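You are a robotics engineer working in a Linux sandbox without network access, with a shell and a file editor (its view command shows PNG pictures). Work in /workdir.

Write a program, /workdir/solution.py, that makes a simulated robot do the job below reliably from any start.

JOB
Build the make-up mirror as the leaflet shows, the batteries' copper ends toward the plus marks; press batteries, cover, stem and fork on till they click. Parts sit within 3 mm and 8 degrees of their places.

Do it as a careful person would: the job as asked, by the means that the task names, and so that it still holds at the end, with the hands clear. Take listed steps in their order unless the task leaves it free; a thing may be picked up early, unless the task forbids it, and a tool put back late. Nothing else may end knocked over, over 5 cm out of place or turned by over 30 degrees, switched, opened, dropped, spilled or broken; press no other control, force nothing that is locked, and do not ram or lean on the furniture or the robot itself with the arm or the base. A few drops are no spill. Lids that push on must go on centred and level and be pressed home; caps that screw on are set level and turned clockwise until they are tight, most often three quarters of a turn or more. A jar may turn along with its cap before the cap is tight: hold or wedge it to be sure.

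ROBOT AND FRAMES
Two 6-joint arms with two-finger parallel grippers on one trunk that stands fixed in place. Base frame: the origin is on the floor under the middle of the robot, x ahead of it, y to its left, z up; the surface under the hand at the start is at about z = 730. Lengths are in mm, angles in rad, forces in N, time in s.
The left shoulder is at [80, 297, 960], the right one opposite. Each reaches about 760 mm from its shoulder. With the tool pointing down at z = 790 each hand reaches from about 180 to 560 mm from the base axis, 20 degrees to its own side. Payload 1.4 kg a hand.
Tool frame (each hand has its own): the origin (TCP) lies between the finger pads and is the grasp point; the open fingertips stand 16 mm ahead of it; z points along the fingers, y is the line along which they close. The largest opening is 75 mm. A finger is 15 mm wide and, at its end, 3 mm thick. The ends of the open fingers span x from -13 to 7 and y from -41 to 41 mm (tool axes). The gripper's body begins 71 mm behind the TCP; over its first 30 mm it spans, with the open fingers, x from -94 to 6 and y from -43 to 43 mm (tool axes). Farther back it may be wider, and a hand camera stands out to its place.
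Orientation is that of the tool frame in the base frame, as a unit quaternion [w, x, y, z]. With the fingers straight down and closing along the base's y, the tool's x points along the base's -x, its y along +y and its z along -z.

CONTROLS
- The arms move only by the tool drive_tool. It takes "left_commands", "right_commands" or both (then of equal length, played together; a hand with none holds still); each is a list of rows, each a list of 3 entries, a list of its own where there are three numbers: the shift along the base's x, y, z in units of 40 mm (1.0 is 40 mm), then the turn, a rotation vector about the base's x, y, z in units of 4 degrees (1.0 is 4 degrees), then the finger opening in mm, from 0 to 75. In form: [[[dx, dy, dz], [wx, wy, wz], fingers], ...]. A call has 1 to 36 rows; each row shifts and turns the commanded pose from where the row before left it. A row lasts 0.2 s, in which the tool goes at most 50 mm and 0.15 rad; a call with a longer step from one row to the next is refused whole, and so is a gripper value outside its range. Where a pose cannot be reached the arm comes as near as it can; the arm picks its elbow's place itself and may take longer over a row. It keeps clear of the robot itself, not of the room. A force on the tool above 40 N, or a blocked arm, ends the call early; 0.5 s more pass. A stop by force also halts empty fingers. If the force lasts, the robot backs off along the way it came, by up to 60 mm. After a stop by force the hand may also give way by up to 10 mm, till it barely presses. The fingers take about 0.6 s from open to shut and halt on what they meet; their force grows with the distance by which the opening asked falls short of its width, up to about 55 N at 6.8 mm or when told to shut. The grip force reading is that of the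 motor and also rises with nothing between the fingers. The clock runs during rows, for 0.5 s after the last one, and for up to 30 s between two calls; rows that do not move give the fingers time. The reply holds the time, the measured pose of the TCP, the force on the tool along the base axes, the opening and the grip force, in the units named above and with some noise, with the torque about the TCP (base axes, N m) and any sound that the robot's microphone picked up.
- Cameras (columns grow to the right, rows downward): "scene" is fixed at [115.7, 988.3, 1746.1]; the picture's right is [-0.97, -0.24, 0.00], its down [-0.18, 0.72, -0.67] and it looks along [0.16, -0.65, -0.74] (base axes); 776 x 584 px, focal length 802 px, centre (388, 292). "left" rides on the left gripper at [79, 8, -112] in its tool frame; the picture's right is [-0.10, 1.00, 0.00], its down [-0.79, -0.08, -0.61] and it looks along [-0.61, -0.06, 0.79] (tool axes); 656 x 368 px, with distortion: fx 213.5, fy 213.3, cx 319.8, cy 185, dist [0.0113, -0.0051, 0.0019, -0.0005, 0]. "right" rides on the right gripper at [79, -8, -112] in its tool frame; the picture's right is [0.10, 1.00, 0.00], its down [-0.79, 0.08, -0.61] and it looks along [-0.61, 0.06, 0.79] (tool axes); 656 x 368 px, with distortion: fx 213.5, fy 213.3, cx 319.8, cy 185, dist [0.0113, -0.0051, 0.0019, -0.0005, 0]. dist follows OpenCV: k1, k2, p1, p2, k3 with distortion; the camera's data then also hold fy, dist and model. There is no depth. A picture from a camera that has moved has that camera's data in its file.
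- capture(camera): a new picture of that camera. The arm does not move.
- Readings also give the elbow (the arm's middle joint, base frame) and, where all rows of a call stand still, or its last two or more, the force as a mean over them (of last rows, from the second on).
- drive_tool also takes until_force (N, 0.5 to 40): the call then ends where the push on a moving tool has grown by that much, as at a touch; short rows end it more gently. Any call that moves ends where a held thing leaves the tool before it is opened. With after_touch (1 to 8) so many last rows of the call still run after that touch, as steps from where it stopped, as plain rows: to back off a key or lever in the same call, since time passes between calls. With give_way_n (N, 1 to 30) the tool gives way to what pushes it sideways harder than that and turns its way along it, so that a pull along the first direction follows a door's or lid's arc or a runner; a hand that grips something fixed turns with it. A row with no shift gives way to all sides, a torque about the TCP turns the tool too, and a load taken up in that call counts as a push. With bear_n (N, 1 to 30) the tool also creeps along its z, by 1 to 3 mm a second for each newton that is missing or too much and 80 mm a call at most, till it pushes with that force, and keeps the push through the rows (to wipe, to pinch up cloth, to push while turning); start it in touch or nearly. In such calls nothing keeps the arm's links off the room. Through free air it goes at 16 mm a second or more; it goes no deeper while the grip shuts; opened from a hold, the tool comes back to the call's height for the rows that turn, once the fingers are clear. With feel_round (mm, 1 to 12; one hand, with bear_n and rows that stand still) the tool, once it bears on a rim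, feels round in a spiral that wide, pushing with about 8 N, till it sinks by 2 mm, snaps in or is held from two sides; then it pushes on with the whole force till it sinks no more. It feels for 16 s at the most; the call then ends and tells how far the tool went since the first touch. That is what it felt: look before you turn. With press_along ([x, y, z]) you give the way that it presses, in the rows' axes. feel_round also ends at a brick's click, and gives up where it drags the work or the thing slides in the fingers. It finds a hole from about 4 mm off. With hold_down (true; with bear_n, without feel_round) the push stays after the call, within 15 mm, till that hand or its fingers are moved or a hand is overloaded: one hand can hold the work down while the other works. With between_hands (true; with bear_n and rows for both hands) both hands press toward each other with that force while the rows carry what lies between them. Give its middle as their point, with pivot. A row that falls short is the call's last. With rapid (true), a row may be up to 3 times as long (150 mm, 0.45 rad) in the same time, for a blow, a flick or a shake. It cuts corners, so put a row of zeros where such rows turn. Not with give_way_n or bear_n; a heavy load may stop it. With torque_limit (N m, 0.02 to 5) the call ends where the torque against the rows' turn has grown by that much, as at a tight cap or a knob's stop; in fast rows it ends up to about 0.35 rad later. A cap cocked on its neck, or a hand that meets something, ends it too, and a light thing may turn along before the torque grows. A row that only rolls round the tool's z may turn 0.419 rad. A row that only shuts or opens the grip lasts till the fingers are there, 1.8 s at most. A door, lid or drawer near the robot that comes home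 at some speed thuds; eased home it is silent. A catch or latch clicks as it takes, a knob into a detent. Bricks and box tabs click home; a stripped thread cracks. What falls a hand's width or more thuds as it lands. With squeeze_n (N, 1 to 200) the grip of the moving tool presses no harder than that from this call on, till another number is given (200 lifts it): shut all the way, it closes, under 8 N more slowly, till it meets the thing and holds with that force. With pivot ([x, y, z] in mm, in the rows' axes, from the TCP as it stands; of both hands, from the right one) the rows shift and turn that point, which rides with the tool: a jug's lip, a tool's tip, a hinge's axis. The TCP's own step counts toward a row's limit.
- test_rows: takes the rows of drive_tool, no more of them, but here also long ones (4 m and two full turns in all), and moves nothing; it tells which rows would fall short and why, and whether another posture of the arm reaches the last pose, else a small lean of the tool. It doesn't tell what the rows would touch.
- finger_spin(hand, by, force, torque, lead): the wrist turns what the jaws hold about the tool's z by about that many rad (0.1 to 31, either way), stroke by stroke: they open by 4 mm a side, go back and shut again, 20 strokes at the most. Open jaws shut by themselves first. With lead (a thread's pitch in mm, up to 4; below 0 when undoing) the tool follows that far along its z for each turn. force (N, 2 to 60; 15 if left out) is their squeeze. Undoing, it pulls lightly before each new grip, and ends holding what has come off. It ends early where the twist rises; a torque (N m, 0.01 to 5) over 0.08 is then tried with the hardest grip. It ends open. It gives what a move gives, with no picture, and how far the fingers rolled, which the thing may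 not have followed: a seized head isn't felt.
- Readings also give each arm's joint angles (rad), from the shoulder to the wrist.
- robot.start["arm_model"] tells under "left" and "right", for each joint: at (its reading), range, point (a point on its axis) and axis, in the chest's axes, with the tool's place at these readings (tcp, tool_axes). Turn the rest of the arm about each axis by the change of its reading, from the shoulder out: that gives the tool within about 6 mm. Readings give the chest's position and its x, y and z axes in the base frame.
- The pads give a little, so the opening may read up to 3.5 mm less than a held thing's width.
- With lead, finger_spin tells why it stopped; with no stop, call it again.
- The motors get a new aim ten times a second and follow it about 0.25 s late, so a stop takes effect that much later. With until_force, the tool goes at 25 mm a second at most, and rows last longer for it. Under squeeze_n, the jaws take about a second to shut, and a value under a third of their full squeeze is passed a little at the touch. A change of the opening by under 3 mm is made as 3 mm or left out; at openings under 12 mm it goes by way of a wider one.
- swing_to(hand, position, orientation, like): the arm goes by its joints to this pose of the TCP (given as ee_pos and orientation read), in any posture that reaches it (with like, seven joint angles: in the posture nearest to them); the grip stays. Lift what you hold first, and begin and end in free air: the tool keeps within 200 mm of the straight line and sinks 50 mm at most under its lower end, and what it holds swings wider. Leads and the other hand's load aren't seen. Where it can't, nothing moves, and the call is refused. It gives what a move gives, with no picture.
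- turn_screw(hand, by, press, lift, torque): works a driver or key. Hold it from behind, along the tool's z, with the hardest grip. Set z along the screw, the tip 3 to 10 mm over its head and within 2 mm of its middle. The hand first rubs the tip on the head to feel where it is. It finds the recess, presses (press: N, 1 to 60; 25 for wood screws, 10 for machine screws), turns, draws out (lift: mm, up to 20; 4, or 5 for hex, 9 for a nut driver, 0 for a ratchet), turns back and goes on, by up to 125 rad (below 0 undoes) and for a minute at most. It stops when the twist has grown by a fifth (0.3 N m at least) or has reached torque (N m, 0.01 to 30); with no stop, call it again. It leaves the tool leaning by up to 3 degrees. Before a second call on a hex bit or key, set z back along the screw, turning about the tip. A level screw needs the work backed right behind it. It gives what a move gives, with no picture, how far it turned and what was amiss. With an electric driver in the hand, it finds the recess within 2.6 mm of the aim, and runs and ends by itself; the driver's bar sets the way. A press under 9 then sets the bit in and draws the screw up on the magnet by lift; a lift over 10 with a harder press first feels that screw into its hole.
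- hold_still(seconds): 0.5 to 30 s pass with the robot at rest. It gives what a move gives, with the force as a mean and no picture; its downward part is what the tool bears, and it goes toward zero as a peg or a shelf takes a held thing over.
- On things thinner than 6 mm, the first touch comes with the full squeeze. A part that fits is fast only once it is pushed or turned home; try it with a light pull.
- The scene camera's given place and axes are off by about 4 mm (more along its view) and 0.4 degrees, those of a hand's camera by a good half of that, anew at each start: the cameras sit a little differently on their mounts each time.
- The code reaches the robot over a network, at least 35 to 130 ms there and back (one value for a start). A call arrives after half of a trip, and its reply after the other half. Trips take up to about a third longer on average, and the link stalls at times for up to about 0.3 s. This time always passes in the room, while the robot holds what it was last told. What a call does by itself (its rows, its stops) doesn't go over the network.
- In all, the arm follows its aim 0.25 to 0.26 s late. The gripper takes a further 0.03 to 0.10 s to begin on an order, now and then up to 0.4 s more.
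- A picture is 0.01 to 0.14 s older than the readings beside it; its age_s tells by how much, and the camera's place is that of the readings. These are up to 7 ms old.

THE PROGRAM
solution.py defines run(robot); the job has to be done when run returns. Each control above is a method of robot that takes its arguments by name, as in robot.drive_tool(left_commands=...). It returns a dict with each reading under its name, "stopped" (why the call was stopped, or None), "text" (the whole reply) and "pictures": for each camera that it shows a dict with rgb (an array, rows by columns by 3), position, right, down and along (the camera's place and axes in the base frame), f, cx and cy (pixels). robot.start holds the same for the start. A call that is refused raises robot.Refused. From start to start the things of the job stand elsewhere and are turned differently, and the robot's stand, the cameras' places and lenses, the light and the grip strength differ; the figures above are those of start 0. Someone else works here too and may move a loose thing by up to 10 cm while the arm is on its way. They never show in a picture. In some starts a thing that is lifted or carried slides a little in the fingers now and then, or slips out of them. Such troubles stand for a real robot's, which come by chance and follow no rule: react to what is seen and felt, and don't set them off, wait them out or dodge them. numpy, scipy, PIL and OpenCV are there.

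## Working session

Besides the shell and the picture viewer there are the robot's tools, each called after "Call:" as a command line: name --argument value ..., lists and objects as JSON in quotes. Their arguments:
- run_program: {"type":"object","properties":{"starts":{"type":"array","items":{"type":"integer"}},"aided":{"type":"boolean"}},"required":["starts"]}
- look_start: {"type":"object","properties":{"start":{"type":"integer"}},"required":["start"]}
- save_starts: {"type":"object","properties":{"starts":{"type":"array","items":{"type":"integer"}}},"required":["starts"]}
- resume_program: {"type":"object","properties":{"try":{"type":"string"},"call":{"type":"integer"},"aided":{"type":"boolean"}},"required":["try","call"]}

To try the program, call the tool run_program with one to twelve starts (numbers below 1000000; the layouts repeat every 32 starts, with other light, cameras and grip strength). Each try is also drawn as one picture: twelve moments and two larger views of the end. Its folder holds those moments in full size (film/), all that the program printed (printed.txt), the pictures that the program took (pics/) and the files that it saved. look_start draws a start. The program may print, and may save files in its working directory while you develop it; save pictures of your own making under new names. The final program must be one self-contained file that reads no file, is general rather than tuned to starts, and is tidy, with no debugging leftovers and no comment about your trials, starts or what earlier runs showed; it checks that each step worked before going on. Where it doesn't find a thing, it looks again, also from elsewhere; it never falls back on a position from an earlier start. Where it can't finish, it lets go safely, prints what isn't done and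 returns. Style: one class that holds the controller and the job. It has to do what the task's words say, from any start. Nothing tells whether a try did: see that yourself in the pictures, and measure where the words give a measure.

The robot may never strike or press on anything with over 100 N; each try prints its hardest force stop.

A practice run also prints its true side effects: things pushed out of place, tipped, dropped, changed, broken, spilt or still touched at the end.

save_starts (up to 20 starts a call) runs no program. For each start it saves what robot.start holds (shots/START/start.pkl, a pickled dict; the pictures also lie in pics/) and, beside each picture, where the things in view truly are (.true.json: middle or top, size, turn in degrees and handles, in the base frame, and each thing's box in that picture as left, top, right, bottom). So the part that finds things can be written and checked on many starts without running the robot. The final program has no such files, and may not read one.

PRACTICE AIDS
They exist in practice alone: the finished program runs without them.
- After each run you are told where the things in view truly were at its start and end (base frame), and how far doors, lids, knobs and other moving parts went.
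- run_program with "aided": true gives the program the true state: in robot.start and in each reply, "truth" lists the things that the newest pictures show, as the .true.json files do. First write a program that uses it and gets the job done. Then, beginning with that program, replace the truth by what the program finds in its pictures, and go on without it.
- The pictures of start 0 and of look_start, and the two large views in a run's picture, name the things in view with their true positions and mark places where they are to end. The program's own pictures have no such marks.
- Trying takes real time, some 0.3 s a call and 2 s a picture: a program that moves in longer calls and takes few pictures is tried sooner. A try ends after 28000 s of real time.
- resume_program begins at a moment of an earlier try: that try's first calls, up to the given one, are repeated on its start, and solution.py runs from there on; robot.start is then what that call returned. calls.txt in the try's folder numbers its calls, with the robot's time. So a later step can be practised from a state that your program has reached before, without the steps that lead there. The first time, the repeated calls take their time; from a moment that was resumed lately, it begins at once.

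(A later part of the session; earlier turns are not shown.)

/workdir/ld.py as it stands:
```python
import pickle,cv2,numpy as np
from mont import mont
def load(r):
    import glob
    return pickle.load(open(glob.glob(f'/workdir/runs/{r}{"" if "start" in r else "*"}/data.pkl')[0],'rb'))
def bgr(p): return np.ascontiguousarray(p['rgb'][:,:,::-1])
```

Call:
run_program --starts '[32,33]' --aided true

```text
start 32: the program ran to its end; ended at 529 s after 331 calls; force stops 0; side effects: mirror cover is still touched; picture: runs/026_start32/film.png
truly, at the start (base frame, mm): earring dish middle [373.0, -172.0, 752.0], turned 54.0 degrees; round mirror middle [502.0, -108.0, 799.0], turned -86.0 degrees; battery middle [230.0, 201.0, 737.0], turned -80.0 degrees; battery middle [381.0, 280.0, 747.0], turned 146.0 degrees; battery cover middle [557.0, 287.0, 749.0], turned 114.0 degrees; mirror stem middle [275.0, -112.0, 750.0], turned 122.0 degrees; mirror fork middle [483.0, 424.0, 749.0], turned 74.0 degrees; mirror base middle [422.0, 112.0, 758.0], turned -86.0 degrees; blue work board middle [402.0, 111.0, 766.0], turned -86.0 degrees
truly, at the end (base frame, mm): earring dish middle [372.0, -171.0, 752.0], turned 54.0 degrees; round mirror middle [501.0, -108.0, 799.0], turned -86.0 degrees; battery middle [429.0, 179.0, 773.0], turned -86.0 degrees; battery middle [403.0, 177.0, 773.0], turned -86.0 degrees; battery cover middle [253.0, 480.0, 1029.0], turned 43.0 degrees; mirror stem middle [273.0, -112.0, 750.0], turned 124.0 degrees; mirror fork middle [483.0, 424.0, 749.0], turned 74.0 degrees
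  37 plan first  l w14 tilt 2 0 cost 2.2 seat
  54 peck True 5 [ 0.1  0.7 14.2] [0.6 0.6 4.5] [0.7 0.5 4.2] [-0.2 -0.1  0. ]
  59 press True [5, 7, 7, 10, 0]
  62 first battery DONE [ 0.  0.  0.  0.  0. -0.] t=119
  62 plan second l w14 tilt 1 0 cost 1.1 seat
   71 TEXT ['stopped in row 6 (left hand): the held thing left the tool; the commanded pose is now the measured one'] stopped in row 6 (left hand): the held thing left the tool; the commanded pose is now the measured one
  71 TROUBLE the left arm was held up
  72 TROUBLE the second battery slipped out of the fingers
  78 spot second battery True [447.5 282.1 746.4]
  78 plan second l w14 tilt 1 0 cost 1.2 seat
  97 peck True 5 [ 0.9 -0.6 14.8] [-0.8  0.3  5.5] [-0.4  0.5  4.6] [ 0.3  0.  -0. ]
  102 press True [7, 7, 10, 11, 3]
  105 second battery DONE [0. 0. 0. 0. 0. 0.] t=195
  105 plan cover l w55 tilt 15 15 cost 0.9 seat
  113 plan cover l w55 tilt False 14 cost 2.4 spot
  121 plan cover l w55 tilt 3 0 cost 0.4 seat
  129 TROUBLE no free way for the left arm
  150 peck False 14 [-0.1  2.4 36.6] [-0.5  3.  36.4] [ 0.2  2.1 36.3] [ 0.9  1.1 -0.6]
  167 peck False 14 [-3.7  1.8 22.6] [-1.5  2.2 20.5] [-2.5  1.1 23.3] [0.1 0.2 0.3]
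  183 peck False 14 [ 3.5  3.1 26.1] [ 4.5  4.3 25.9] [ 3.6  2.8 26.3] [ 1.  -0.2 -0.3]
  200 peck False 14 [ 2.   4.4 33.1] [ 2.1  5.  32.5] [ 1.6  4.  32.8] [ 1.3  1.1 -0.8]
  216 peck False 14 [ 0.3  4.7 32.1] [ 1.   5.4 31.9] [ 0.1  4.6 32.1] [ 1.5  0.8 -0.6]
  232 peck False 14 [-0.5  4.2 31.9] [ 0.5  5.5 31.8] [-0.6  4.2 32.1] [ 1.5  1.  -0.5]
  248 peck False 14 [-0.1  4.3 32.1] [ 0.1  5.8 31.8] [-1.1  4.7 32.5] [ 1.9  1.6 -0.4]
  264 peck False 14 [-2.1  5.5 31.4] [-0.9  6.2 31.1] [-1.8  5.3 31.3] [ 1.7  0.7 -0.3]
  280 peck False 14 [-2.3  4.5 31.9] [-1.3  5.9 31.4] [-2.6  4.6 31.9] [ 2.2  1.1 -0.5]
  296 peck False 14 [-3.   5.5 31.6] [-1.8  5.9 31.1] [-2.5  4.8 31.6] [ 1.8  1.4 -0.6]
  312 peck False 14 [-2.2  5.3 31.6] [-1.6  6.1 31.2] [-2.5  5.3 31.5] [ 1.8  1.8 -0.7]
  328 peck False 14 [-3.8  5.3 31.4] [-4.   6.3 31.2] [-4.9  5.4 31.4] [ 2.2  1.4 -0.4]
  328 TROUBLE the cover does not go into its seat
  329 TROUBLE no hand can move the cover
  329 TROUBLE no hand can move the cover
  329 TROUBLE no hand can move the cover
  329 TROUBLE no hand can move the cover
  329 TROUBLE no hand can move the cover
  329 TROUBLE no hand can move the cover
  329 cover FAILED [-5.   1.9 63.9  1.1  1.4 -0.5] t=513
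real 1414 s

start 33: the program ran to its end; ended at 1145 s after 767 calls; force stops 0; side effects: none; picture: runs/026_start33/film.png
truly, at the start (base frame, mm): earring dish middle [423.0, -381.0, 746.0], turned -29.0 degrees; round mirror middle [540.0, -238.0, 799.0], turned -84.0 degrees; battery middle [436.0, 231.0, 747.0], turned 6.0 degrees; battery middle [436.0, 136.0, 747.0], turned 44.0 degrees; battery cover middle [274.0, 255.0, 752.0], turned 9.0 degrees; mirror stem middle [376.0, -216.0, 754.0], turned 0.0 degrees; mirror fork middle [506.0, 305.0, 749.0], turned 82.0 degrees; mirror base middle [450.0, -22.0, 758.0], turned -84.0 degrees; blue work board middle [430.0, -24.0, 766.0], turned -84.0 degrees
truly, at the end (base frame, mm): earring dish middle [458.0, -84.0, 774.0], turned 70.0 degrees; round mirror middle [451.0, -22.0, 934.0], turned -83.0 degrees; mirror fork middle [451.0, -21.0, 896.0], turned 97.0 degrees
.8] [ 0.1 -0.7 24.1] [-0.2  0.5  0.1]
  540 peck True 14 [-0.3 -1.6 25.3] [ 1.  -2.2 10.6] [ 0.3 -0.5  2.2] [ 0.5 -0.8 -0. ]
  543 press False [3, 3, 0]
  546 TROUBLE no free way for the left arm
  546 plan fork r w10 tilt 19 19 cost 1.0 seat
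  546 TROUBLE no free way for the right arm
  546 plan fork l w10 tilt 19 19 cost 1.1 seat
  576 peck True 14 [ 1.7  0.2 29.3] [ 2.3  1.5 11.8] [ 2.3  0.9 -0.1] [ 0.2 -0.4  0.1]
  579 press False [3, 5, 1]
  594 press True [6, 7, 12, 13, 16, 4]
  596 fork DONE [ 0.  0.  0.  0. -0.  0.] t=893
  596 plan mirror r w14 tilt 30 29 cost 1.7 seat
  617 peck False 5 [ 0.9  0.5 23.9] [ 0.7 -0.3 21.9] [ 0.3  1.8 31.9] [ 0.2 -0.2  0.2]
  623 peck False 3 [-0.7  1.1 23.9] [-1.3  0.7 23.7] [-0.2  0.  31.7] [ 0.5 -0.1 -0. ]
  628 peck False 3 [-0.4  1.  23.8] [ 0.7  0.  22.5] [-0.8  1.  31.2] [ 0.1 -0.1  0.2]
  639 peck False 9 [ 0.9  0.3 25.9] [ 2.3  0.3 22.9] [ 0.5  1.4 30.3] [ 0.2 -0.3  0.4]
  646 peck False 5 [ 0.3  1.2 23.6] [-0.2  0.8 23.6] [-0.7  1.1 29.8] [ 0.2 -0.   0. ]
  651 peck False 3 [-0.1  1.2 23.3] [ 0.7 -0.  22.2] [-0.1  1.3 32.3] [-0.2 -0.1  0.3]
  658 peck False 5 [-1.7 -1.5 24.9] [ 2.2 -2.6 21.8] [-0.8 -1.2 31.7] [-0.2 -0.3 -0.1]
  667 peck False 7 [ 0.9 -0.8 25.6] [ 1.  -1.6 20.7] [-0.   1.5 31.8] [-0.1 -0.3  0.1]
  672 peck False 3 [-0.1 -0.9 22.5] [ 0.8 -1.8 21.8] [-0.9 -1.1 32.9] [-0.1 -0.2  0.4]
  679 peck False 5 [-3.1 -2.2 23.2] [ 0.4 -1.1 19.4] [-2.5 -0.6 33.5] [-0.3 -0.2  0.1]
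  684 peck False 3 [ 0.1 -0.2 24.7] [ 1.  -1.5 19.6] [ 1.2  0.9 33.1] [-0.2 -0.2  0.2]
  689 peck False 3 [ 0.  -2.7 25.5] [ 0.5 -3.  19.1] [ 0.6 -1.7 34.9] [-0.2 -0.4  0.4]
  689 TROUBLE the mirror does not go into its seat
  697 peck False 3 [ 0.8 -0.4 24.5] [ 2.  -1.2 21.8] [-0.1  0.8 32.7] [ 0.  -0.2  0.4]
  701 peck False 3 [ 0.2  0.4 24.4] [ 1.8  0.1 22. ] [ 0.5  0.5 32.9] [-0.4 -0.3  0.5]
  707 peck False 3 [-1.2  0.6 24.4] [ 1.2 -1.4 19.6] [-0.3  1.5 31.1] [ 0.3 -0.5  0.3]
  712 peck False 3 [ 0.2  1.2 23.8] [ 1.1  0.4 22.3] [ 0.1  2.1 31.8] [ 0.1 -0.2  0.1]
  721 peck False 7 [-1.4  0.4 22.5] [ 1.1 -0.3 19.4] [-0.8  1.1 35. ] [-0.2 -0.4  0.2]
  727 peck True 3 [-0.8 -1.3 24.8] [-1.5 -0.8 12.2] [-0.8 -0.9  0.7] [-0.2 -0.5  0.3]
  729 press False [3, 0]
  735 TROUBLE no free way for the right arm
  735 plan mirror r w14 tilt 31 30 cost 1.2 seat
  756 peck True 5 [-0.2 -0.3 26.5] [-0.4  0.3 13.4] [-0.6  0.5  1.4] [ 0.1 -0.1 -0.1]
  758 press False [0, -1]
  766 mirror DONE [ 0.2 -0.9  0.5 -0.3 -0.2 -0.2] t=1138
real 2127 s
```

```bash
cd /workdir && cat runs/026_start33/printed.txt | cut -c1-170 | head -90; ls -la runs/026_start33 runs/026_start32 | head -90
```

```text
  37 plan first  l w14 tilt 11 12 cost 1.0 seat
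  54 peck True 3 [ 0.5  0.7 14.5] [0.7 0.5 5.1] [0.2 1.2 4.4] [ 0.1 -0.3  0.2]
  59 press True [4, 7, 9, 12, 2]
  62 first battery DONE [ 0.  0.  0.  0.  0. -0.] t=120
  62 plan second l w14 tilt 0 0 cost 0.9 seat
  77 peck True 3 [ 0.4  0.6 15. ] [1.4 0.1 4.2] [ 2.  -0.2  3.9] [ 0.2 -0.3 -0.3]
  82 press True [4, 5, 6, 12, 3]
  85 second battery DONE [ 0.  0. -0.  0.  0. -0.] t=155
  85 plan cover l w55 tilt 0 0 cost 0.5 seat
  102 peck False 5 [ 0.5 -0.8 17.2] [ 2.1  0.1 14.8] [ 2.6  2.1 30.9] [ 0.7 -0.5 -0. ]
  108 peck False 5 [ 0.  -0.4 17.3] [ 0.9  0.  15. ] [ 0.3 -1.  25. ] [-0.2  0.1 -0.1]
  125 peck True 14 [-0.5 -1.4 26.5] [ 0.4 -0.9  7.5] [ 0.3 -0.2  1.7] [0.1 0.3 0. ]
  128 press False [9, 9, 0]
  153 press True [6, 6, 10, 11, 16, 21, 1]
  155 cover DONE [ 0.  0.  0.  0.  0. -0.] t=262
  155 plan dish r w57 tilt 4 10 cost 0.2 seat
  173 peck True 3 [-0.2  0.7 10.3] [0.3 0.3 1.1] [0.1 0.2 1.1] [ 0.   0.1 -0.1]
  175 press False [4, 2]
  182 dish DONE [-0.5  0.4  1.1  0.5 -0.3 -0.2] t=313
  182 plan stem l w18 tilt 42 50 cost 2.6 seat
  202 peck False 5 [ 0.7  0.6 20.6] [ 2.3  2.9 16.6] [ 0.3 -0.5 27.1] [-0.3 -0.2  0.1]
  207 peck False 3 [ 0.2 -0.1 19.7] [-0.3  0.6 14.3] [-0.4 -1.6 26. ] [-0.3 -0.1  0. ]
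  212 peck False 3 [ 0.1  0.1 19.7] [ 0.7  0.4 13.8] [-0.1 -0.  26.7] [ 0.  -0.2  0.1]
  223 peck False 9 [ 0.1 -1.6 18.4] [ 1.3 -0.7 14.4] [ 0.1 -1.5 26.2] [-0.4 -0.1  0.1]
  228 peck False 3 [ 0.5 -0.7 19.7] [ 1.3  0.4 14.4] [-0.7 -1.7 27.1] [-0.3  0.1  0.3]
  233 peck False 3 [ 1.1  0.2 20.2] [ 2.2  2.5 15.8] [ 1.   0.3 27.2] [-0.6 -0.3  0.2]
  249 peck False 14 [ 2.4 -0.3 28.7] [ 3.5 -2.1 16.3] [ 2.6 -1.1 27.1] [-0.5 -0.4 -0.1]
  265 peck False 14 [ 0.8 -3.2 27.4] [ 2.6 -2.4 15.8] [ 1.9 -0.8 30.8] [ 0.3 -0.3 -0. ]
  280 peck False 13 [ 1.8  0.9 19.5] [ 2.8  2.1 16.2] [ 1.2  0.3 29.1] [-0.1 -0.3  0.1]
  296 peck True 14 [-0.4 -0.7 24.6] [-0.9  0.6  4.2] [0.4 0.3 2.8] [-0.1 -0.2 -0.1]
  302 press False [3, 4, 6, 11, 13, 1]
  317 press True [6, 7, 9, 12, 16, 22, 1]
  319 stem DONE [-0.  0.  0.  0.  0. -0.] t=510
  319 plan fork l w10 tilt 9 90 cost 6.0 seat
  339 peck False 3 [ 1.2  0.3 21.9] [ 1.1  1.3 14.2] [ 0.6 -0.7 26.5] [ 0.1 -0.   0.1]
  344 peck False 3 [ 0.  -0.5 19. ] [ 0.5  1.3 13.4] [-0.9  0.2 25.7] [-0.   0.3  0.4]
  349 peck False 3 [ 0.7 -0.4 20.2] [ 0.9  1.5 13.7] [ 0.8  0.2 27.1] [-0.1  0.  -0.1]
  365 peck False 14 [ 1.2  0.5 28.8] [ 1.   0.8 13. ] [ 0.9  0.3 27.9] [ 0.3 -0.3 -0.1]
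  370 peck False 3 [ 0.7 -0.9 19.7] [ 1.3 -0.3 13. ] [ 0.2 -0.5 25.5] [-0.2  0.4  0.1]
  383 peck False 11 [ 0.9 -0.7 20.4] [ 0.9  0.9 13.5] [ 1.1 -0.5 27.5] [ 0.2 -0.4  0.2]
  399 peck False 14 [ 1.4 -0.1 28.3] [ 2.5  1.  14.9] [ 0.2  0.7 28.3] [ 0.1 -0.2  0. ]
  410 peck False 9 [ 2.4  0.5 17.5] [ 2.2  3.  14.6] [ 2.6  1.5 28.3] [ 0.1 -0.1  0.2]
  426 peck False 14 [ 2.  -1.6 27. ] [ 1.8 -0.3 14.3] [ 0.9 -0.9 26.3] [ 0.1 -0.   0.2]
  442 peck False 14 [ 0.  -1.4 27.6] [ 0.5 -1.  12.2] [-0.4 -1.  25.9] [-0.   0.1 -0.1]
  458 peck False 14 [ 0.3 -0.3 26.9] [ 1.3 -1.2 12.2] [ 0.7 -0.3 25.5] [ 0.1 -0.1 -0. ]
  467 peck False 7 [-1.1  1.8 20.1] [ 1.   3.  15.4] [ 0.5  2.1 27.4] [ 0.4 -0.4 -0.1]
  467 TROUBLE the fork does not go into its seat
  476 peck False 3 [ 0.4  0.2 20.3] [ 1.4  0.7 13.6] [ 0.1  0.6 27.3] [ 0.3 -0.3  0.3]
  483 peck False 5 [ 0.1 -1.3 18.7] [ 0.6  0.1 12.7] [-0.6 -0.2 25.6] [-0.1  0.3  0.1]
  499 peck False 14 [ 1.  -0.7 28.7] [ 1.7 -0.9 12.5] [ 0.9 -0.7 26.9] [ 0.2 -0.2 -0.1]
  515 peck False 14 [ 0.7 -1.2 27.1] [ 1.4 -0.8 12.4] [ 0.5 -0.2 25.2] [ 0.2 -0.3  0. ]
  524 peck False 7 [ 0.4 -0.4 17.1] [ 1.4 -0.4 12.8] [ 0.1 -0.7 24.1] [-0.2  0.5  0.1]
  540 peck True 14 [-0.3 -1.6 25.3] [ 1.  -2.2 10.6] [ 0.3 -0.5  2.2] [ 0.5 -0.8 -0. ]
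  543 press False [3, 3, 0]
  546 TROUBLE no free way for the left arm
  546 plan fork r w10 tilt 19 19 cost 1.0 seat
  546 TROUBLE no free way for the right arm
  546 plan fork l w10 tilt 19 19 cost 1.1 seat
  576 peck True 14 [ 1.7  0.2 29.3] [ 2.3  1.5 11.8] [ 2.3  0.9 -0.1] [ 0.2 -0.4  0.1]
  579 press False [3, 5, 1]
  594 press True [6, 7, 12, 13, 16, 4]
  596 fork DONE [ 0.  0.  0.  0. -0.  0.] t=893
  596 plan mirror r w14 tilt 30 29 cost 1.7 seat
  617 peck False 5 [ 0.9  0.5 23.9] [ 0.7 -0.3 21.9] [ 0.3  1.8 31.9] [ 0.2 -0.2  0.2]
  623 peck False 3 [-0.7  1.1 23.9] [-1.3  0.7 23.7] [-0.2  0.  31.7] [ 0.5 -0.1 -0. ]
  628 peck False 3 [-0.4  1.  23.8] [ 0.7  0.  22.5] [-0.8  1.  31.2] [ 0.1 -0.1  0.2]
  639 peck False 9 [ 0.9  0.3 25.9] [ 2.3  0.3 22.9] [ 0.5  1.4 30.3] [ 0.2 -0.3  0.4]
  646 peck False 5 [ 0.3  1.2 23.6] [-0.2  0.8 23.6] [-0.7  1.1 29.8] [ 0.2 -0.   0. ]
  651 peck False 3 [-0.1  1.2 23.3] [ 0.7 -0.  22.2] [-0.1  1.3 32.3] [-0.2 -0.1  0.3]
  658 peck False 5 [-1.7 -1.5 24.9] [ 2.2 -2.6 21.8] [-0.8 -1.2 31.7] [-0.2 -0.3 -0.1]
  667 peck False 7 [ 0.9 -0.8 25.6] [ 1.  -1.6 20.7] [-0.   1.5 31.8] [-0.1 -0.3  0.1]
  672 peck False 3 [-0.1 -0.9 22.5] [ 0.8 -1.8 21.8] [-0.9 -1.1 32.9] [-0.1 -0.2  0.4]
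  679 peck False 5 [-3.1 -2.2 23.2] [ 0.4 -1.1 19.4] [-2.5 -0.6 33.5] [-0.3 -0.2  0.1]
  684 peck False 3 [ 0.1 -0.2 24.7] [ 1.  -1.5 19.6] [ 1.2  0.9 33.1] [-0.2 -0.2  0.2]
  689 peck False 3 [ 0.  -2.7 25.5] [ 0.5 -3.  19.1] [ 0.6 -1.7 34.9] [-0.2 -0.4  0.4]
  689 TROUBLE the mirror does not go into its seat
  697 peck False 3 [ 0.8 -0.4 24.5] [ 2.  -1.2 21.8] [-0.1  0.8 32.7] [ 0.  -0.2  0.4]
  701 peck False 3 [ 0.2  0.4 24.4] [ 1.8  0.1 22. ] [ 0.5  0.5 32.9] [-0.4 -0.3  0.5]
  707 peck False 3 [-1.2  0.6 24.4] [ 1.2 -1.4 19.6] [-0.3  1.5 31.1] [ 0.3 -0.5  0.3]
  712 peck False 3 [ 0.2  1.2 23.8] [ 1.1  0.4 22.3] [ 0.1  2.1 31.8] [ 0.1 -0.2  0.1]
  721 peck False 7 [-1.4  0.4 22.5] [ 1.1 -0.3 19.4] [-0.8  1.1 35. ] [-0.2 -0.4  0.2]
  727 peck True 3 [-0.8 -1.3 24.8] [-1.5 -0.8 12.2] [-0.8 -0.9  0.7] [-0.2 -0.5  0.3]
  729 press False [3, 0]
  735 TROUBLE no free way for the right arm
  735 plan mirror r w14 tilt 31 30 cost 1.2 seat
  756 peck True 5 [-0.2 -0.3 26.5] [-0.4  0.3 13.4] [-0.6  0.5  1.4] [ 0.1 -0.1 -0.1]
  758 press False [0, -1]
  766 mirror DONE [ 0.2 -0.9  0.5 -0.3 -0.2 -0.2] t=1138
real 2127 s
runs/026_start32:
total 23484
drwxr-xr-x  4 agent agent     4096 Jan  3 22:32 .
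drwxr-xr-x 67 agent agent     4096 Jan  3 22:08 ..
-rw-r--r--  1 agent agent     7239 Jan  1  1970 calls.txt
-rw-r--r--  1 agent agent    94356 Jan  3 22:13 ck_105.pkl
-rw-r--r--  1 agent agent    95515 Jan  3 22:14 ck_113.pkl
-rw-r--r--  1 agent agent    95032 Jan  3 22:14 ck_121.pkl
-rw-r--r--  1 agent agent    95658 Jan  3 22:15 ck_129.pkl
-rw-r--r--  1 agent agent    97051 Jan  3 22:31 ck_329.pkl
-rw-r--r--  1 agent agent    93687 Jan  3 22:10 ck_37.pkl
-rw-r--r--  1 agent agent    94669 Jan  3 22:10 ck_45.pkl
-rw-r--r--  1 agent agent    94348 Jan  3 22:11 ck_62.pkl
-rw-r--r--  1 agent agent    94979 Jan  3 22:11 ck_70.pkl
-rw-r--r--  1 agent agent    95338 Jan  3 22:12 ck_71.pkl
-rw-r--r--  1 agent agent    95007 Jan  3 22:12 ck_72.pkl
-rw-r--r--  1 agent agent    95019 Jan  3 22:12 ck_78.pkl
-rw-r--r--  1 agent agent    95671 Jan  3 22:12 ck_88.pkl
-rw-r--r--  1 agent agent 21272182 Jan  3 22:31 data.pkl
drwxr-xr-x  2 agent agent     4096 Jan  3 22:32 film
-rw-r--r--  1 agent agent  1465203 Jan  1  1970 film.png
drwxr-xr-x  2 agent agent     4096 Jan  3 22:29 pics
-rw-r--r--  1 agent agent     2452 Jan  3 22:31 printed.txt
-rw-r--r--  1 agent agent       84 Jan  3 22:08 solution.py

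runs/026_start33:
total 53344
drwxr-xr-x  4 agent agent     4096 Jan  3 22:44 .
drwxr-xr-x 67 agent agent     4096 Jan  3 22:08 ..
-rw-r--r--  1 agent agent    17037 Jan  1  1970 calls.txt
-rw-r--r--  1 agent agent    94926 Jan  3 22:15 ck_131.pkl
-rw-r--r--  1 agent agent    94385 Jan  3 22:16 ck_155.pkl
-rw-r--r--  1 agent agent    95032 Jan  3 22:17 ck_165.pkl
-rw-r--r--  1 agent agent    94929 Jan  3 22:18 ck_178.pkl
-rw-r--r--  1 agent agent    94363 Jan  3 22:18 ck_182.pkl
-rw-r--r--  1 agent agent    95011 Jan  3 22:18 ck_191.pkl
-rw-r--r--  1 agent agent    94974 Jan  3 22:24 ck_305.pkl
-rw-r--r--  1 agent agent    94409 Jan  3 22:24 ck_319.pkl
-rw-r--r--  1 agent agent    95575 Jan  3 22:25 ck_329.pkl
-rw-r--r--  1 agent agent    93855 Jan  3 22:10 ck_37.pkl
-rw-r--r--  1 agent agent    96065 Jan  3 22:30 ck_467.pkl
-rw-r--r--  1 agent agent    94829 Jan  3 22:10 ck_47.pkl
-rw-r--r--  1 agent agent    95618 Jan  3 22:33 ck_546.pkl
-rw-r--r--  1 agent agent    96256 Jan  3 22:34 ck_556.pkl
-rw-r--r--  1 agent agent    96110 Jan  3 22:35 ck_582.pkl
-rw-r--r--  1 agent agent    94407 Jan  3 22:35 ck_596.pkl
-rw-r--r--  1 agent agent    95039 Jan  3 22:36 ck_605.pkl
-rw-r--r--  1 agent agent    94340 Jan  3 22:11 ck_62.pkl
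-rw-r--r--  1 agent agent    95559 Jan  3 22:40 ck_690.pkl
-rw-r--r--  1 agent agent    95358 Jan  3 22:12 ck_70.pkl
-rw-r--r--  1 agent agent    94961 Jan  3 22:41 ck_732.pkl
-rw-r--r--  1 agent agent    94980 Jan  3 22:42 ck_735.pkl
-rw-r--r--  1 agent agent    95609 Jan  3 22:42 ck_744.pkl
-rw-r--r--  1 agent agent    95534 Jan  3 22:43 ck_761.pkl
-rw-r--r--  1 agent agent    94352 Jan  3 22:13 ck_85.pkl
-rw-r--r--  1 agent agent    94825 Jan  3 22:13 ck_93.pkl
-rw-r--r--  1 agent agent 50376378 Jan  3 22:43 data.pkl
drwxr-xr-x  2 agent agent     4096 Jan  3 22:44 film
-rw-r--r--  1 agent agent  1633577 Jan  1  1970 film.png
drwxr-xr-x  2 agent agent    16384 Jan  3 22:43 pics
-rw-r--r--  1 agent agent     6152 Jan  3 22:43 printed.txt
-rw-r--r--  1 agent agent       84 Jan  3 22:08 solution.py
```

View /workdir/runs/026_start32/film.png

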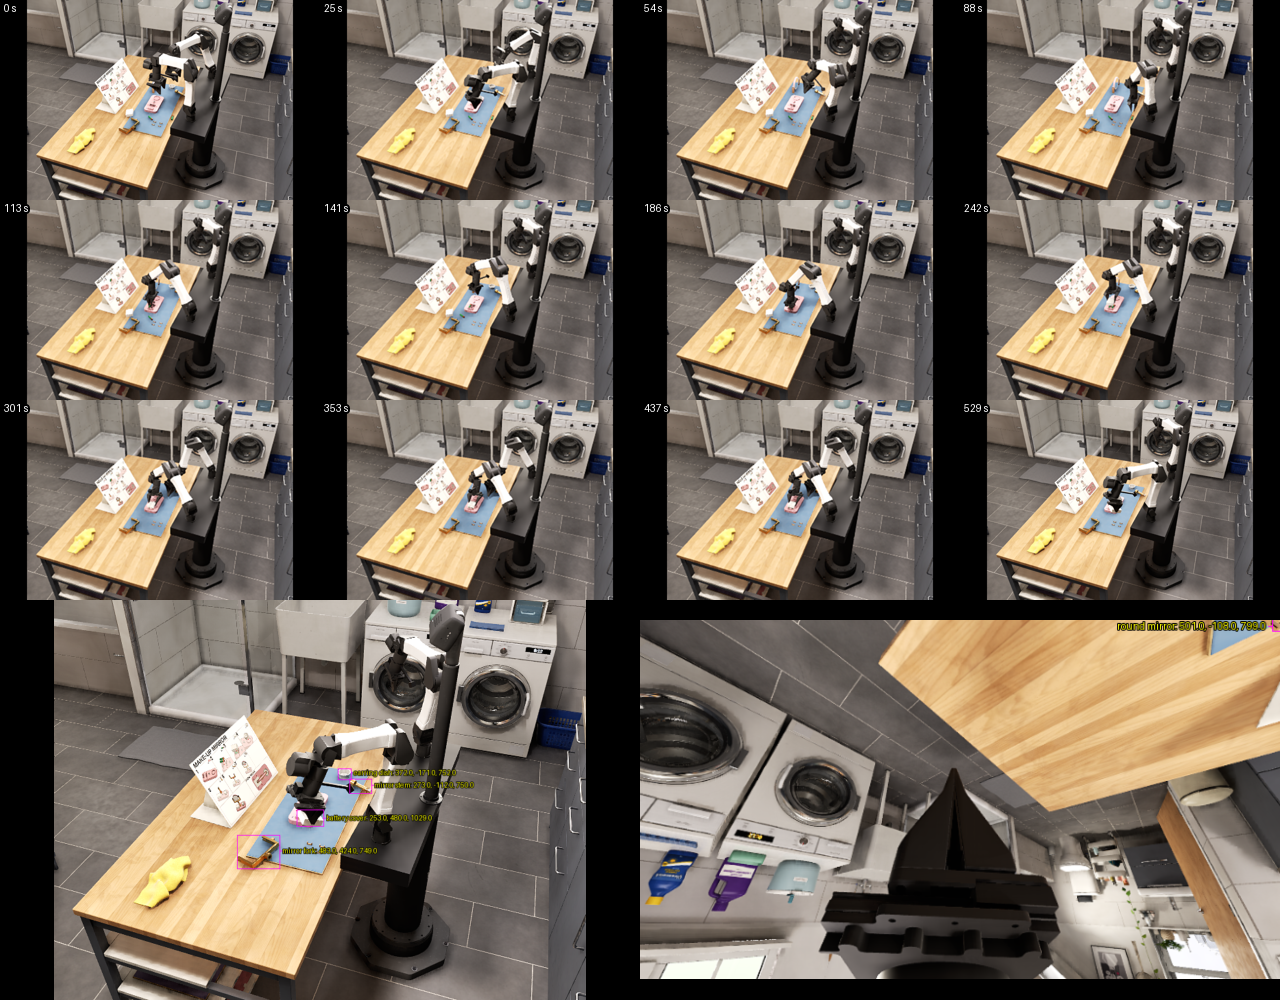

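```bash
cd /workdir && cat dv.py sv.py zoom.py mv.py; sed -n 120,155p runs/026_start32/calls.txt
```

```text
from main import *
from ld import *
import json
def make_view(p,camera): return Record(camera=camera,screens=[],balls=np.zeros((0,4)),**develop(p))
def given(p):
    U,_,V=np.linalg.svd(np.array([p['right'],p['down'],p['along']]).T); return pose(U@V,p['position'])
def truth(s):
    T={}
    for c in ('scene','left','right'):
        for t in json.load(open(f'/workdir/shots/{s%32}/pics/000_{c}.true.json'))['things']: T[(t['name'],tuple(t['centre']))]=t
    return list(T.values())
def draw(view,items,k=2,crop=None,at=None):
    im=cv2.resize((view.image[:,:,::-1]*255).astype(np.uint8),None,fx=k,fy=k,interpolation=cv2.INTER_CUBIC);c=None
    for name,shape,T,col in items:
        s=visible_bits(view,name,shape,inverse(view.camera)@T);u=(s.pixels+.5)*k-.5
        if c is None and len(u): c=(u.min(0)+u.max(0))/2
        for x,y in u: cv2.circle(im,(int(x*16),int(y*16)),11,col,-1,cv2.LINE_AA,4)
    if at is not None: c=project(view,carry(inverse(view.camera),np.array([at],float)))[0]*k
    if crop:
        if c is None: c=np.array(im.shape[1::-1])/2
        c=np.clip(c,np.array(crop)/2,np.array(im.shape[1::-1])-np.array(crop)/2)
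        im=cv2.getRectSubPix(im,crop,(float(round(c[0])),float(round(c[1]))))
    return np.ascontiguousarray(im[::-1,::-1])
def save(ims,cols,scale=1,labels=None,name='a'): cv2.imwrite(f'/workdir/v/{name}.png',mont(ims,cols,scale,labels))
np.set_printoptions(suppress=True,precision=2,linewidth=170)
import glob
class Fake:
    def __init__(s,d): s.start=d['start'];s.d=d
    def capture(s,camera):
        v=[v for v in s.d['views'] if v['hand']==camera][0];return dict(pictures={camera:v['picture']})
def replay(n,verbose=False):
    """the survey of an old run, through the present code"""
    d=load(glob.glob(f'/workdir/runs/01[456]_start{32+n%32}')[0].split('/')[-1]);s=MirrorBuilder(Fake(d));s.mount=d['mount'];s.robot=None;views=[]
    for x in d['views']:
        v=make_view(x['picture'],None);h=x['hand'];o=other_hand(h);v.hand=h;v.gaps=x['gaps'];v.scores={};v.picture=x['picture']
        v.bents={h:x['bent'],o:x['other']-d['state'][ZERO[o]]};views.append(v)
    s.aim(*views[:2]);s.put('unknown','unknown',np.eye(4))
    s.put('board','board',find_board(views[:2]),spread((25,25,0),(0,0,6)))
    for v in views[:2]: s.absorb(v)
    board=s.where('board')
    s.put('base','base',board@shift(0,20),spread((1.5,1.5,0),(0,0,.5)),'board');s.put('fittings','fittings',board,anchor='board')
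    s.put('rack','rack',board@shift(225,85),anchor='board');s.put('mirror','mirror',board@shift(225,85,59),spread(1,1.5),'board')
    for v in views[2:]: s.absorb(v)
    return s,views
def alltruth(s,views):
    T={}
    for v in views:
        for t in v.truth or []:
            key=[k for k in T if k[0]==t['name'] and (t['name']!='battery' or norm(np.array(k[1])-t['centre'])<25)]
            T[key[0] if key else (t['name'],tuple(t['centre']))]=t
    return list(T.values())
def cam_of(view): return view.camera
def revive(d,x):
    """a logged view, aimed as it was after the look"""
    v=Record(**x);p=x['picture']
    if isinstance(p['rgb'],bytes): p=dict(p,rgb=cv2.imdecode(np.frombuffer(p['rgb'],np.uint8),1))
    vars(v).update(develop(p))
    if hasattr(v,'cam'):
        v.camera=v.cam;v.screens=[(n,finger_shape(v.gaps[n]) if n in HANDS else SHAPES[v.after[n][0]],T,g) for n,T,g in v.scr]
    else: v.screens=[];v.after={};v.names=()
    return v
def builder(d,x=None):
    s=MirrorBuilder.__new__(MirrorBuilder);vars(s).update(copy.deepcopy(d['memory']))
    if x:
        s.state,s.doubt,s.things=copy.deepcopy(x['before']);s.reply=x['reply'];s.last_seen_at=dict(x['bents'])
    return s
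import copy
"""sv.py run first last [zoom] [plain]: the views of a run between two calls, with the model drawn in"""
from dv import *
import sys
d=load(sys.argv[1]);a,b=int(sys.argv[2]),int(sys.argv[3]);k=float(sys.argv[4]) if len(sys.argv)>4 else 2;ims=[];lab=[]
for x in d['views']:
    if a<=x['call']<=b:
        v=revive(d,x);names=[n for n in list(v.names)+['base','board'] if n in v.after]
        items=[(n,SHAPES[v.after[n][0]],v.after[n][1],(0,0,255) if n in v.names else (0,255,0)) for n in names]
        at=middle_of(*v.after[names[0]]) if names else None
        ims.append(draw(v,[] if len(sys.argv)>5 else items,k,(500,400) if k>1 else None,at));lab.append('%d %s '%(v.call,v.hand[0])+' '.join('%s%.2f'%(n[:3],s[0]) for n,s in v.scores.items()))
save(ims,3 if k>1 else 2,1,lab)
"""zoom.py run k plain|model  call:name:x,y,z ..."""
from dv import *
import sys
d=load(sys.argv[1]);k=float(sys.argv[2]);ims=[];lab=[]
for a in sys.argv[4:]:
    c,n,p=a.split(':');x=[x for x in d['views'] if x['call']==int(c)][0];v=revive(d,x)
    at=carry(v.after[n][1],np.array([eval(p)],float))[0]
    items=[(m,SHAPES[v.after[m][0]],v.after[m][1],(0,0,255) if m==n else (0,255,0)) for m in v.after if m in PLACE or m in('rack','fittings')]
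    ims.append(draw(v,items if sys.argv[3]=='model' else [],k,(500,440),at));lab.append(a)
save(ims,3,1,lab)
from dv import *
import sys
d=load(sys.argv[1]);a,b=(map(int,sys.argv[2:4]) if len(sys.argv)>2 else (0,9999))
np.set_printoptions(formatter={'float':lambda x:'%4.1f'%x})
for n,h,path,q,tr,free,e in d['moves']:
    if a<=n<=b: print(n,h[0],'%2d'%len(path),'f' if free else ' ',e,'q',(q-path[-1])/DEG,'b',tr[:6]/DEG,'W%.2f'%tr[6])
120 226.4 s drive_tool
121 226.5 s capture
122 228.4 s drive_tool
123 228.6 s capture
124 231.3 s drive_tool
125 231.4 s capture
126 233.6 s drive_tool
127 236.2 s drive_tool
128 238.2 s drive_tool
129 238.3 s capture
130 241.6 s drive_tool
131 241.7 s capture
132 242.0 s capture
133 246.0 s drive_tool
134 246.1 s capture
135 253.0 s drive_tool
136 253.1 s capture
137 255.4 s drive_tool
138 256.8 s drive_tool
139 258.8 s drive_tool
140 260.3 s drive_tool
141 262.1 s drive_tool
142 263.5 s drive_tool
143 265.4 s drive_tool
144 266.8 s drive_tool
145 268.6 s drive_tool
146 270.1 s drive_tool
147 271.9 s drive_tool
148 273.3 s drive_tool
149 275.8 s drive_tool
150 277.2 s drive_tool
151 277.3 s capture
152 277.5 s capture
153 277.8 s capture
154 279.6 s drive_tool
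155 280.8 s drive_tool
```

```bash
cd /workdir && python sv.py 026_start32 106 153 1.5 && python mv.py 026_start32 105 152
```

```text
106 l  9   [-0.4  1.1 -0.2] q [ 0.1  0.1 -0.2  0.3  0.0 -0.0] b [ 0.0 -0.0 -0.2 -0.1 -0.2  0.1] W0.26
108 l  8 f [ 0.2 -0.6  1.4] q [-0.0 -0.5  0.7 -0.5 -0.2  0.2] b [ 0.0  0.1 -0.4  0.0 -0.2 -0.0] W0.26
110 l  6   [ 0.5 -0.4 -2.3] q [-0.1  0.3 -0.0 -0.3  0.1 -0.0] b [ 0.0  0.1 -0.4  0.0 -0.2 -0.0] W0.26
112 l  6   [-0.7 -0.5 -3.2] q [-0.0  0.5 -0.3  0.1 -0.0 -0.1] b [ 0.0  0.1 -0.4  0.0 -0.2 -0.0] W0.30
115 l 39   [ 1.0 -1.6 -0.2] q [ 0.0  0.1 -0.2 -0.2 -0.2 -0.1] b [ 0.0  0.1 -0.4  0.0 -0.2 -0.0] W0.30
117 l  4 f [ 0.2 -0.3 -2.0] q [ 0.1  0.5 -0.3  0.0 -0.3 -0.1] b [ 0.0 -0.1 -0.3 -0.0 -0.1  0.0] W0.33
118 l  5   [ 1.6 -0.8  4.8] q [ 0.2 -0.5 -0.6  1.1 -0.1 -0.1] b [ 0.0 -0.1 -0.3 -0.0 -0.1  0.0] W0.33
120 l 10 f [-0.2 -0.2 -0.7] q [-0.0  0.2 -0.2  0.1 -0.0  0.3] b [ 0.0 -0.1 -0.3 -0.0 -0.1 -0.0] W0.33
122 l  5   [ 1.3 -1.8  1.3] q [ 0.0 -0.1 -0.2 -0.1 -0.2  0.0] b [ 0.0 -0.1 -0.3 -0.0 -0.1 -0.0] W0.33
124 l  9 f [ 0.4 -2.0  0.3] q [-0.1 -0.1 -0.0 -0.2 -0.2  0.0] b [ 0.0 -0.1 -0.3  0.0 -0.1 -0.0] W0.33
126 l  6   [ 0.9 -0.6  1.6] q [ 0.1 -0.3 -0.0  0.0 -0.1  0.1] b [ 0.0 -0.1 -0.3  0.0 -0.1 -0.0] W0.33
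128 l  6   [ 1.0 -0.3 -0.1] q [ 0.1  0.0 -0.1 -0.1 -0.1 -0.1] b [ 0.0 -0.1 -0.3  0.0 -0.1 -0.0] W0.30
130 l  8   [ 2.3  1.8  2.8] q [ 0.3 -0.0 -0.7  0.7  0.1 -0.3] b [ 0.0 -0.1 -0.3  0.0 -0.1 -0.0] W0.30
133 l 15 f [ 1.2 -4.1 14.5] q [-0.6 -1.3 -1.1  2.2  0.4 -0.1] b [ 0.1  0.2 -0.1 -0.1 -0.2 -0.0] W0.15
135 r 22   [ 4.8 -7.2 -3.4] q [-1.0  0.2 -0.4  1.4 -0.8  0.1] b [ 0.0  0.0  0.0  0.0  0.0  0.0] W0.00
137 l  6 f [ 2.5 -2.8 20.8] q [-0.4 -2.3 -1.0  2.7  0.6 -0.1] b [ 0.1  0.2  0.1 -0.3 -0.2 -0.0] W0.10
138 l  3 f [ 2.2 -1.8 12.0] q [-0.3 -1.3 -0.6  1.4  0.6  0.0] b [ 0.1  0.2  0.1 -0.3 -0.2 -0.0] W0.10
139 l  6 f [ 2.7 -1.4 19.7] q [-0.2 -2.2 -0.9  2.5  0.6 -0.1] b [ 0.1  0.2  0.1 -0.3 -0.2 -0.0] W0.10
140 l  3 f [ 2.4 -1.1 11.7] q [-0.2 -1.2 -0.7  1.4  0.6 -0.1] b [ 0.1  0.2  0.1 -0.3 -0.2 -0.0] W0.10
141 l  5 f [ 2.4 -1.0 19.3] q [-0.2 -2.1 -0.8  2.4  0.7 -0.1] b [ 0.1  0.2  0.1 -0.3 -0.2 -0.0] W0.10
142 l  3 f [ 2.3 -0.4 11.0] q [-0.2 -1.1 -0.5  1.3  0.8 -0.1] b [ 0.1  0.2  0.1 -0.3 -0.2 -0.0] W0.10
143 l  5 f [ 2.4  0.1 18.6] q [-0.1 -2.0 -0.8  2.5  0.7 -0.1] b [ 0.1  0.2  0.1 -0.3 -0.2 -0.0] W0.10
144 l  3 f [ 2.1  0.3 10.7] q [-0.1 -1.0 -0.5  1.4  0.8  0.0] b [ 0.1  0.2  0.1 -0.3 -0.2 -0.0] W0.10
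145 l  5 f [ 2.0 -0.8 18.6] q [-0.3 -2.0 -0.8  2.5  0.8  0.0] b [ 0.1  0.2  0.1 -0.3 -0.2 -0.0] W0.10
146 l  3 f [ 2.1  0.0 10.4] q [-0.2 -1.0 -0.5  1.3  0.8 -0.1] b [ 0.1  0.2  0.1 -0.3 -0.2 -0.0] W0.10
147 l  5 f [ 2.4  0.1 18.4] q [-0.1 -2.0 -0.8  2.4  0.8  0.0] b [ 0.1  0.2  0.1 -0.3 -0.2 -0.0] W0.10
148 l  3 f [ 2.4  0.4 10.6] q [-0.1 -1.1 -0.5  1.3  0.8 -0.1] b [ 0.1  0.2  0.1 -0.3 -0.2 -0.0] W0.10
149 l  8   [ 3.0  0.8 30.3] q [-0.2 -3.3 -1.1  4.1  1.3  0.1] b [ 0.1  0.2  0.1 -0.3 -0.2 -0.0] W0.10
150 l  3   [ 2.1  0.1 10.2] q [-0.4 -0.9 -0.5  1.3  1.4  0.1] b [ 0.1  0.2  0.1 -0.3 -0.2 -0.0] W0.10
```

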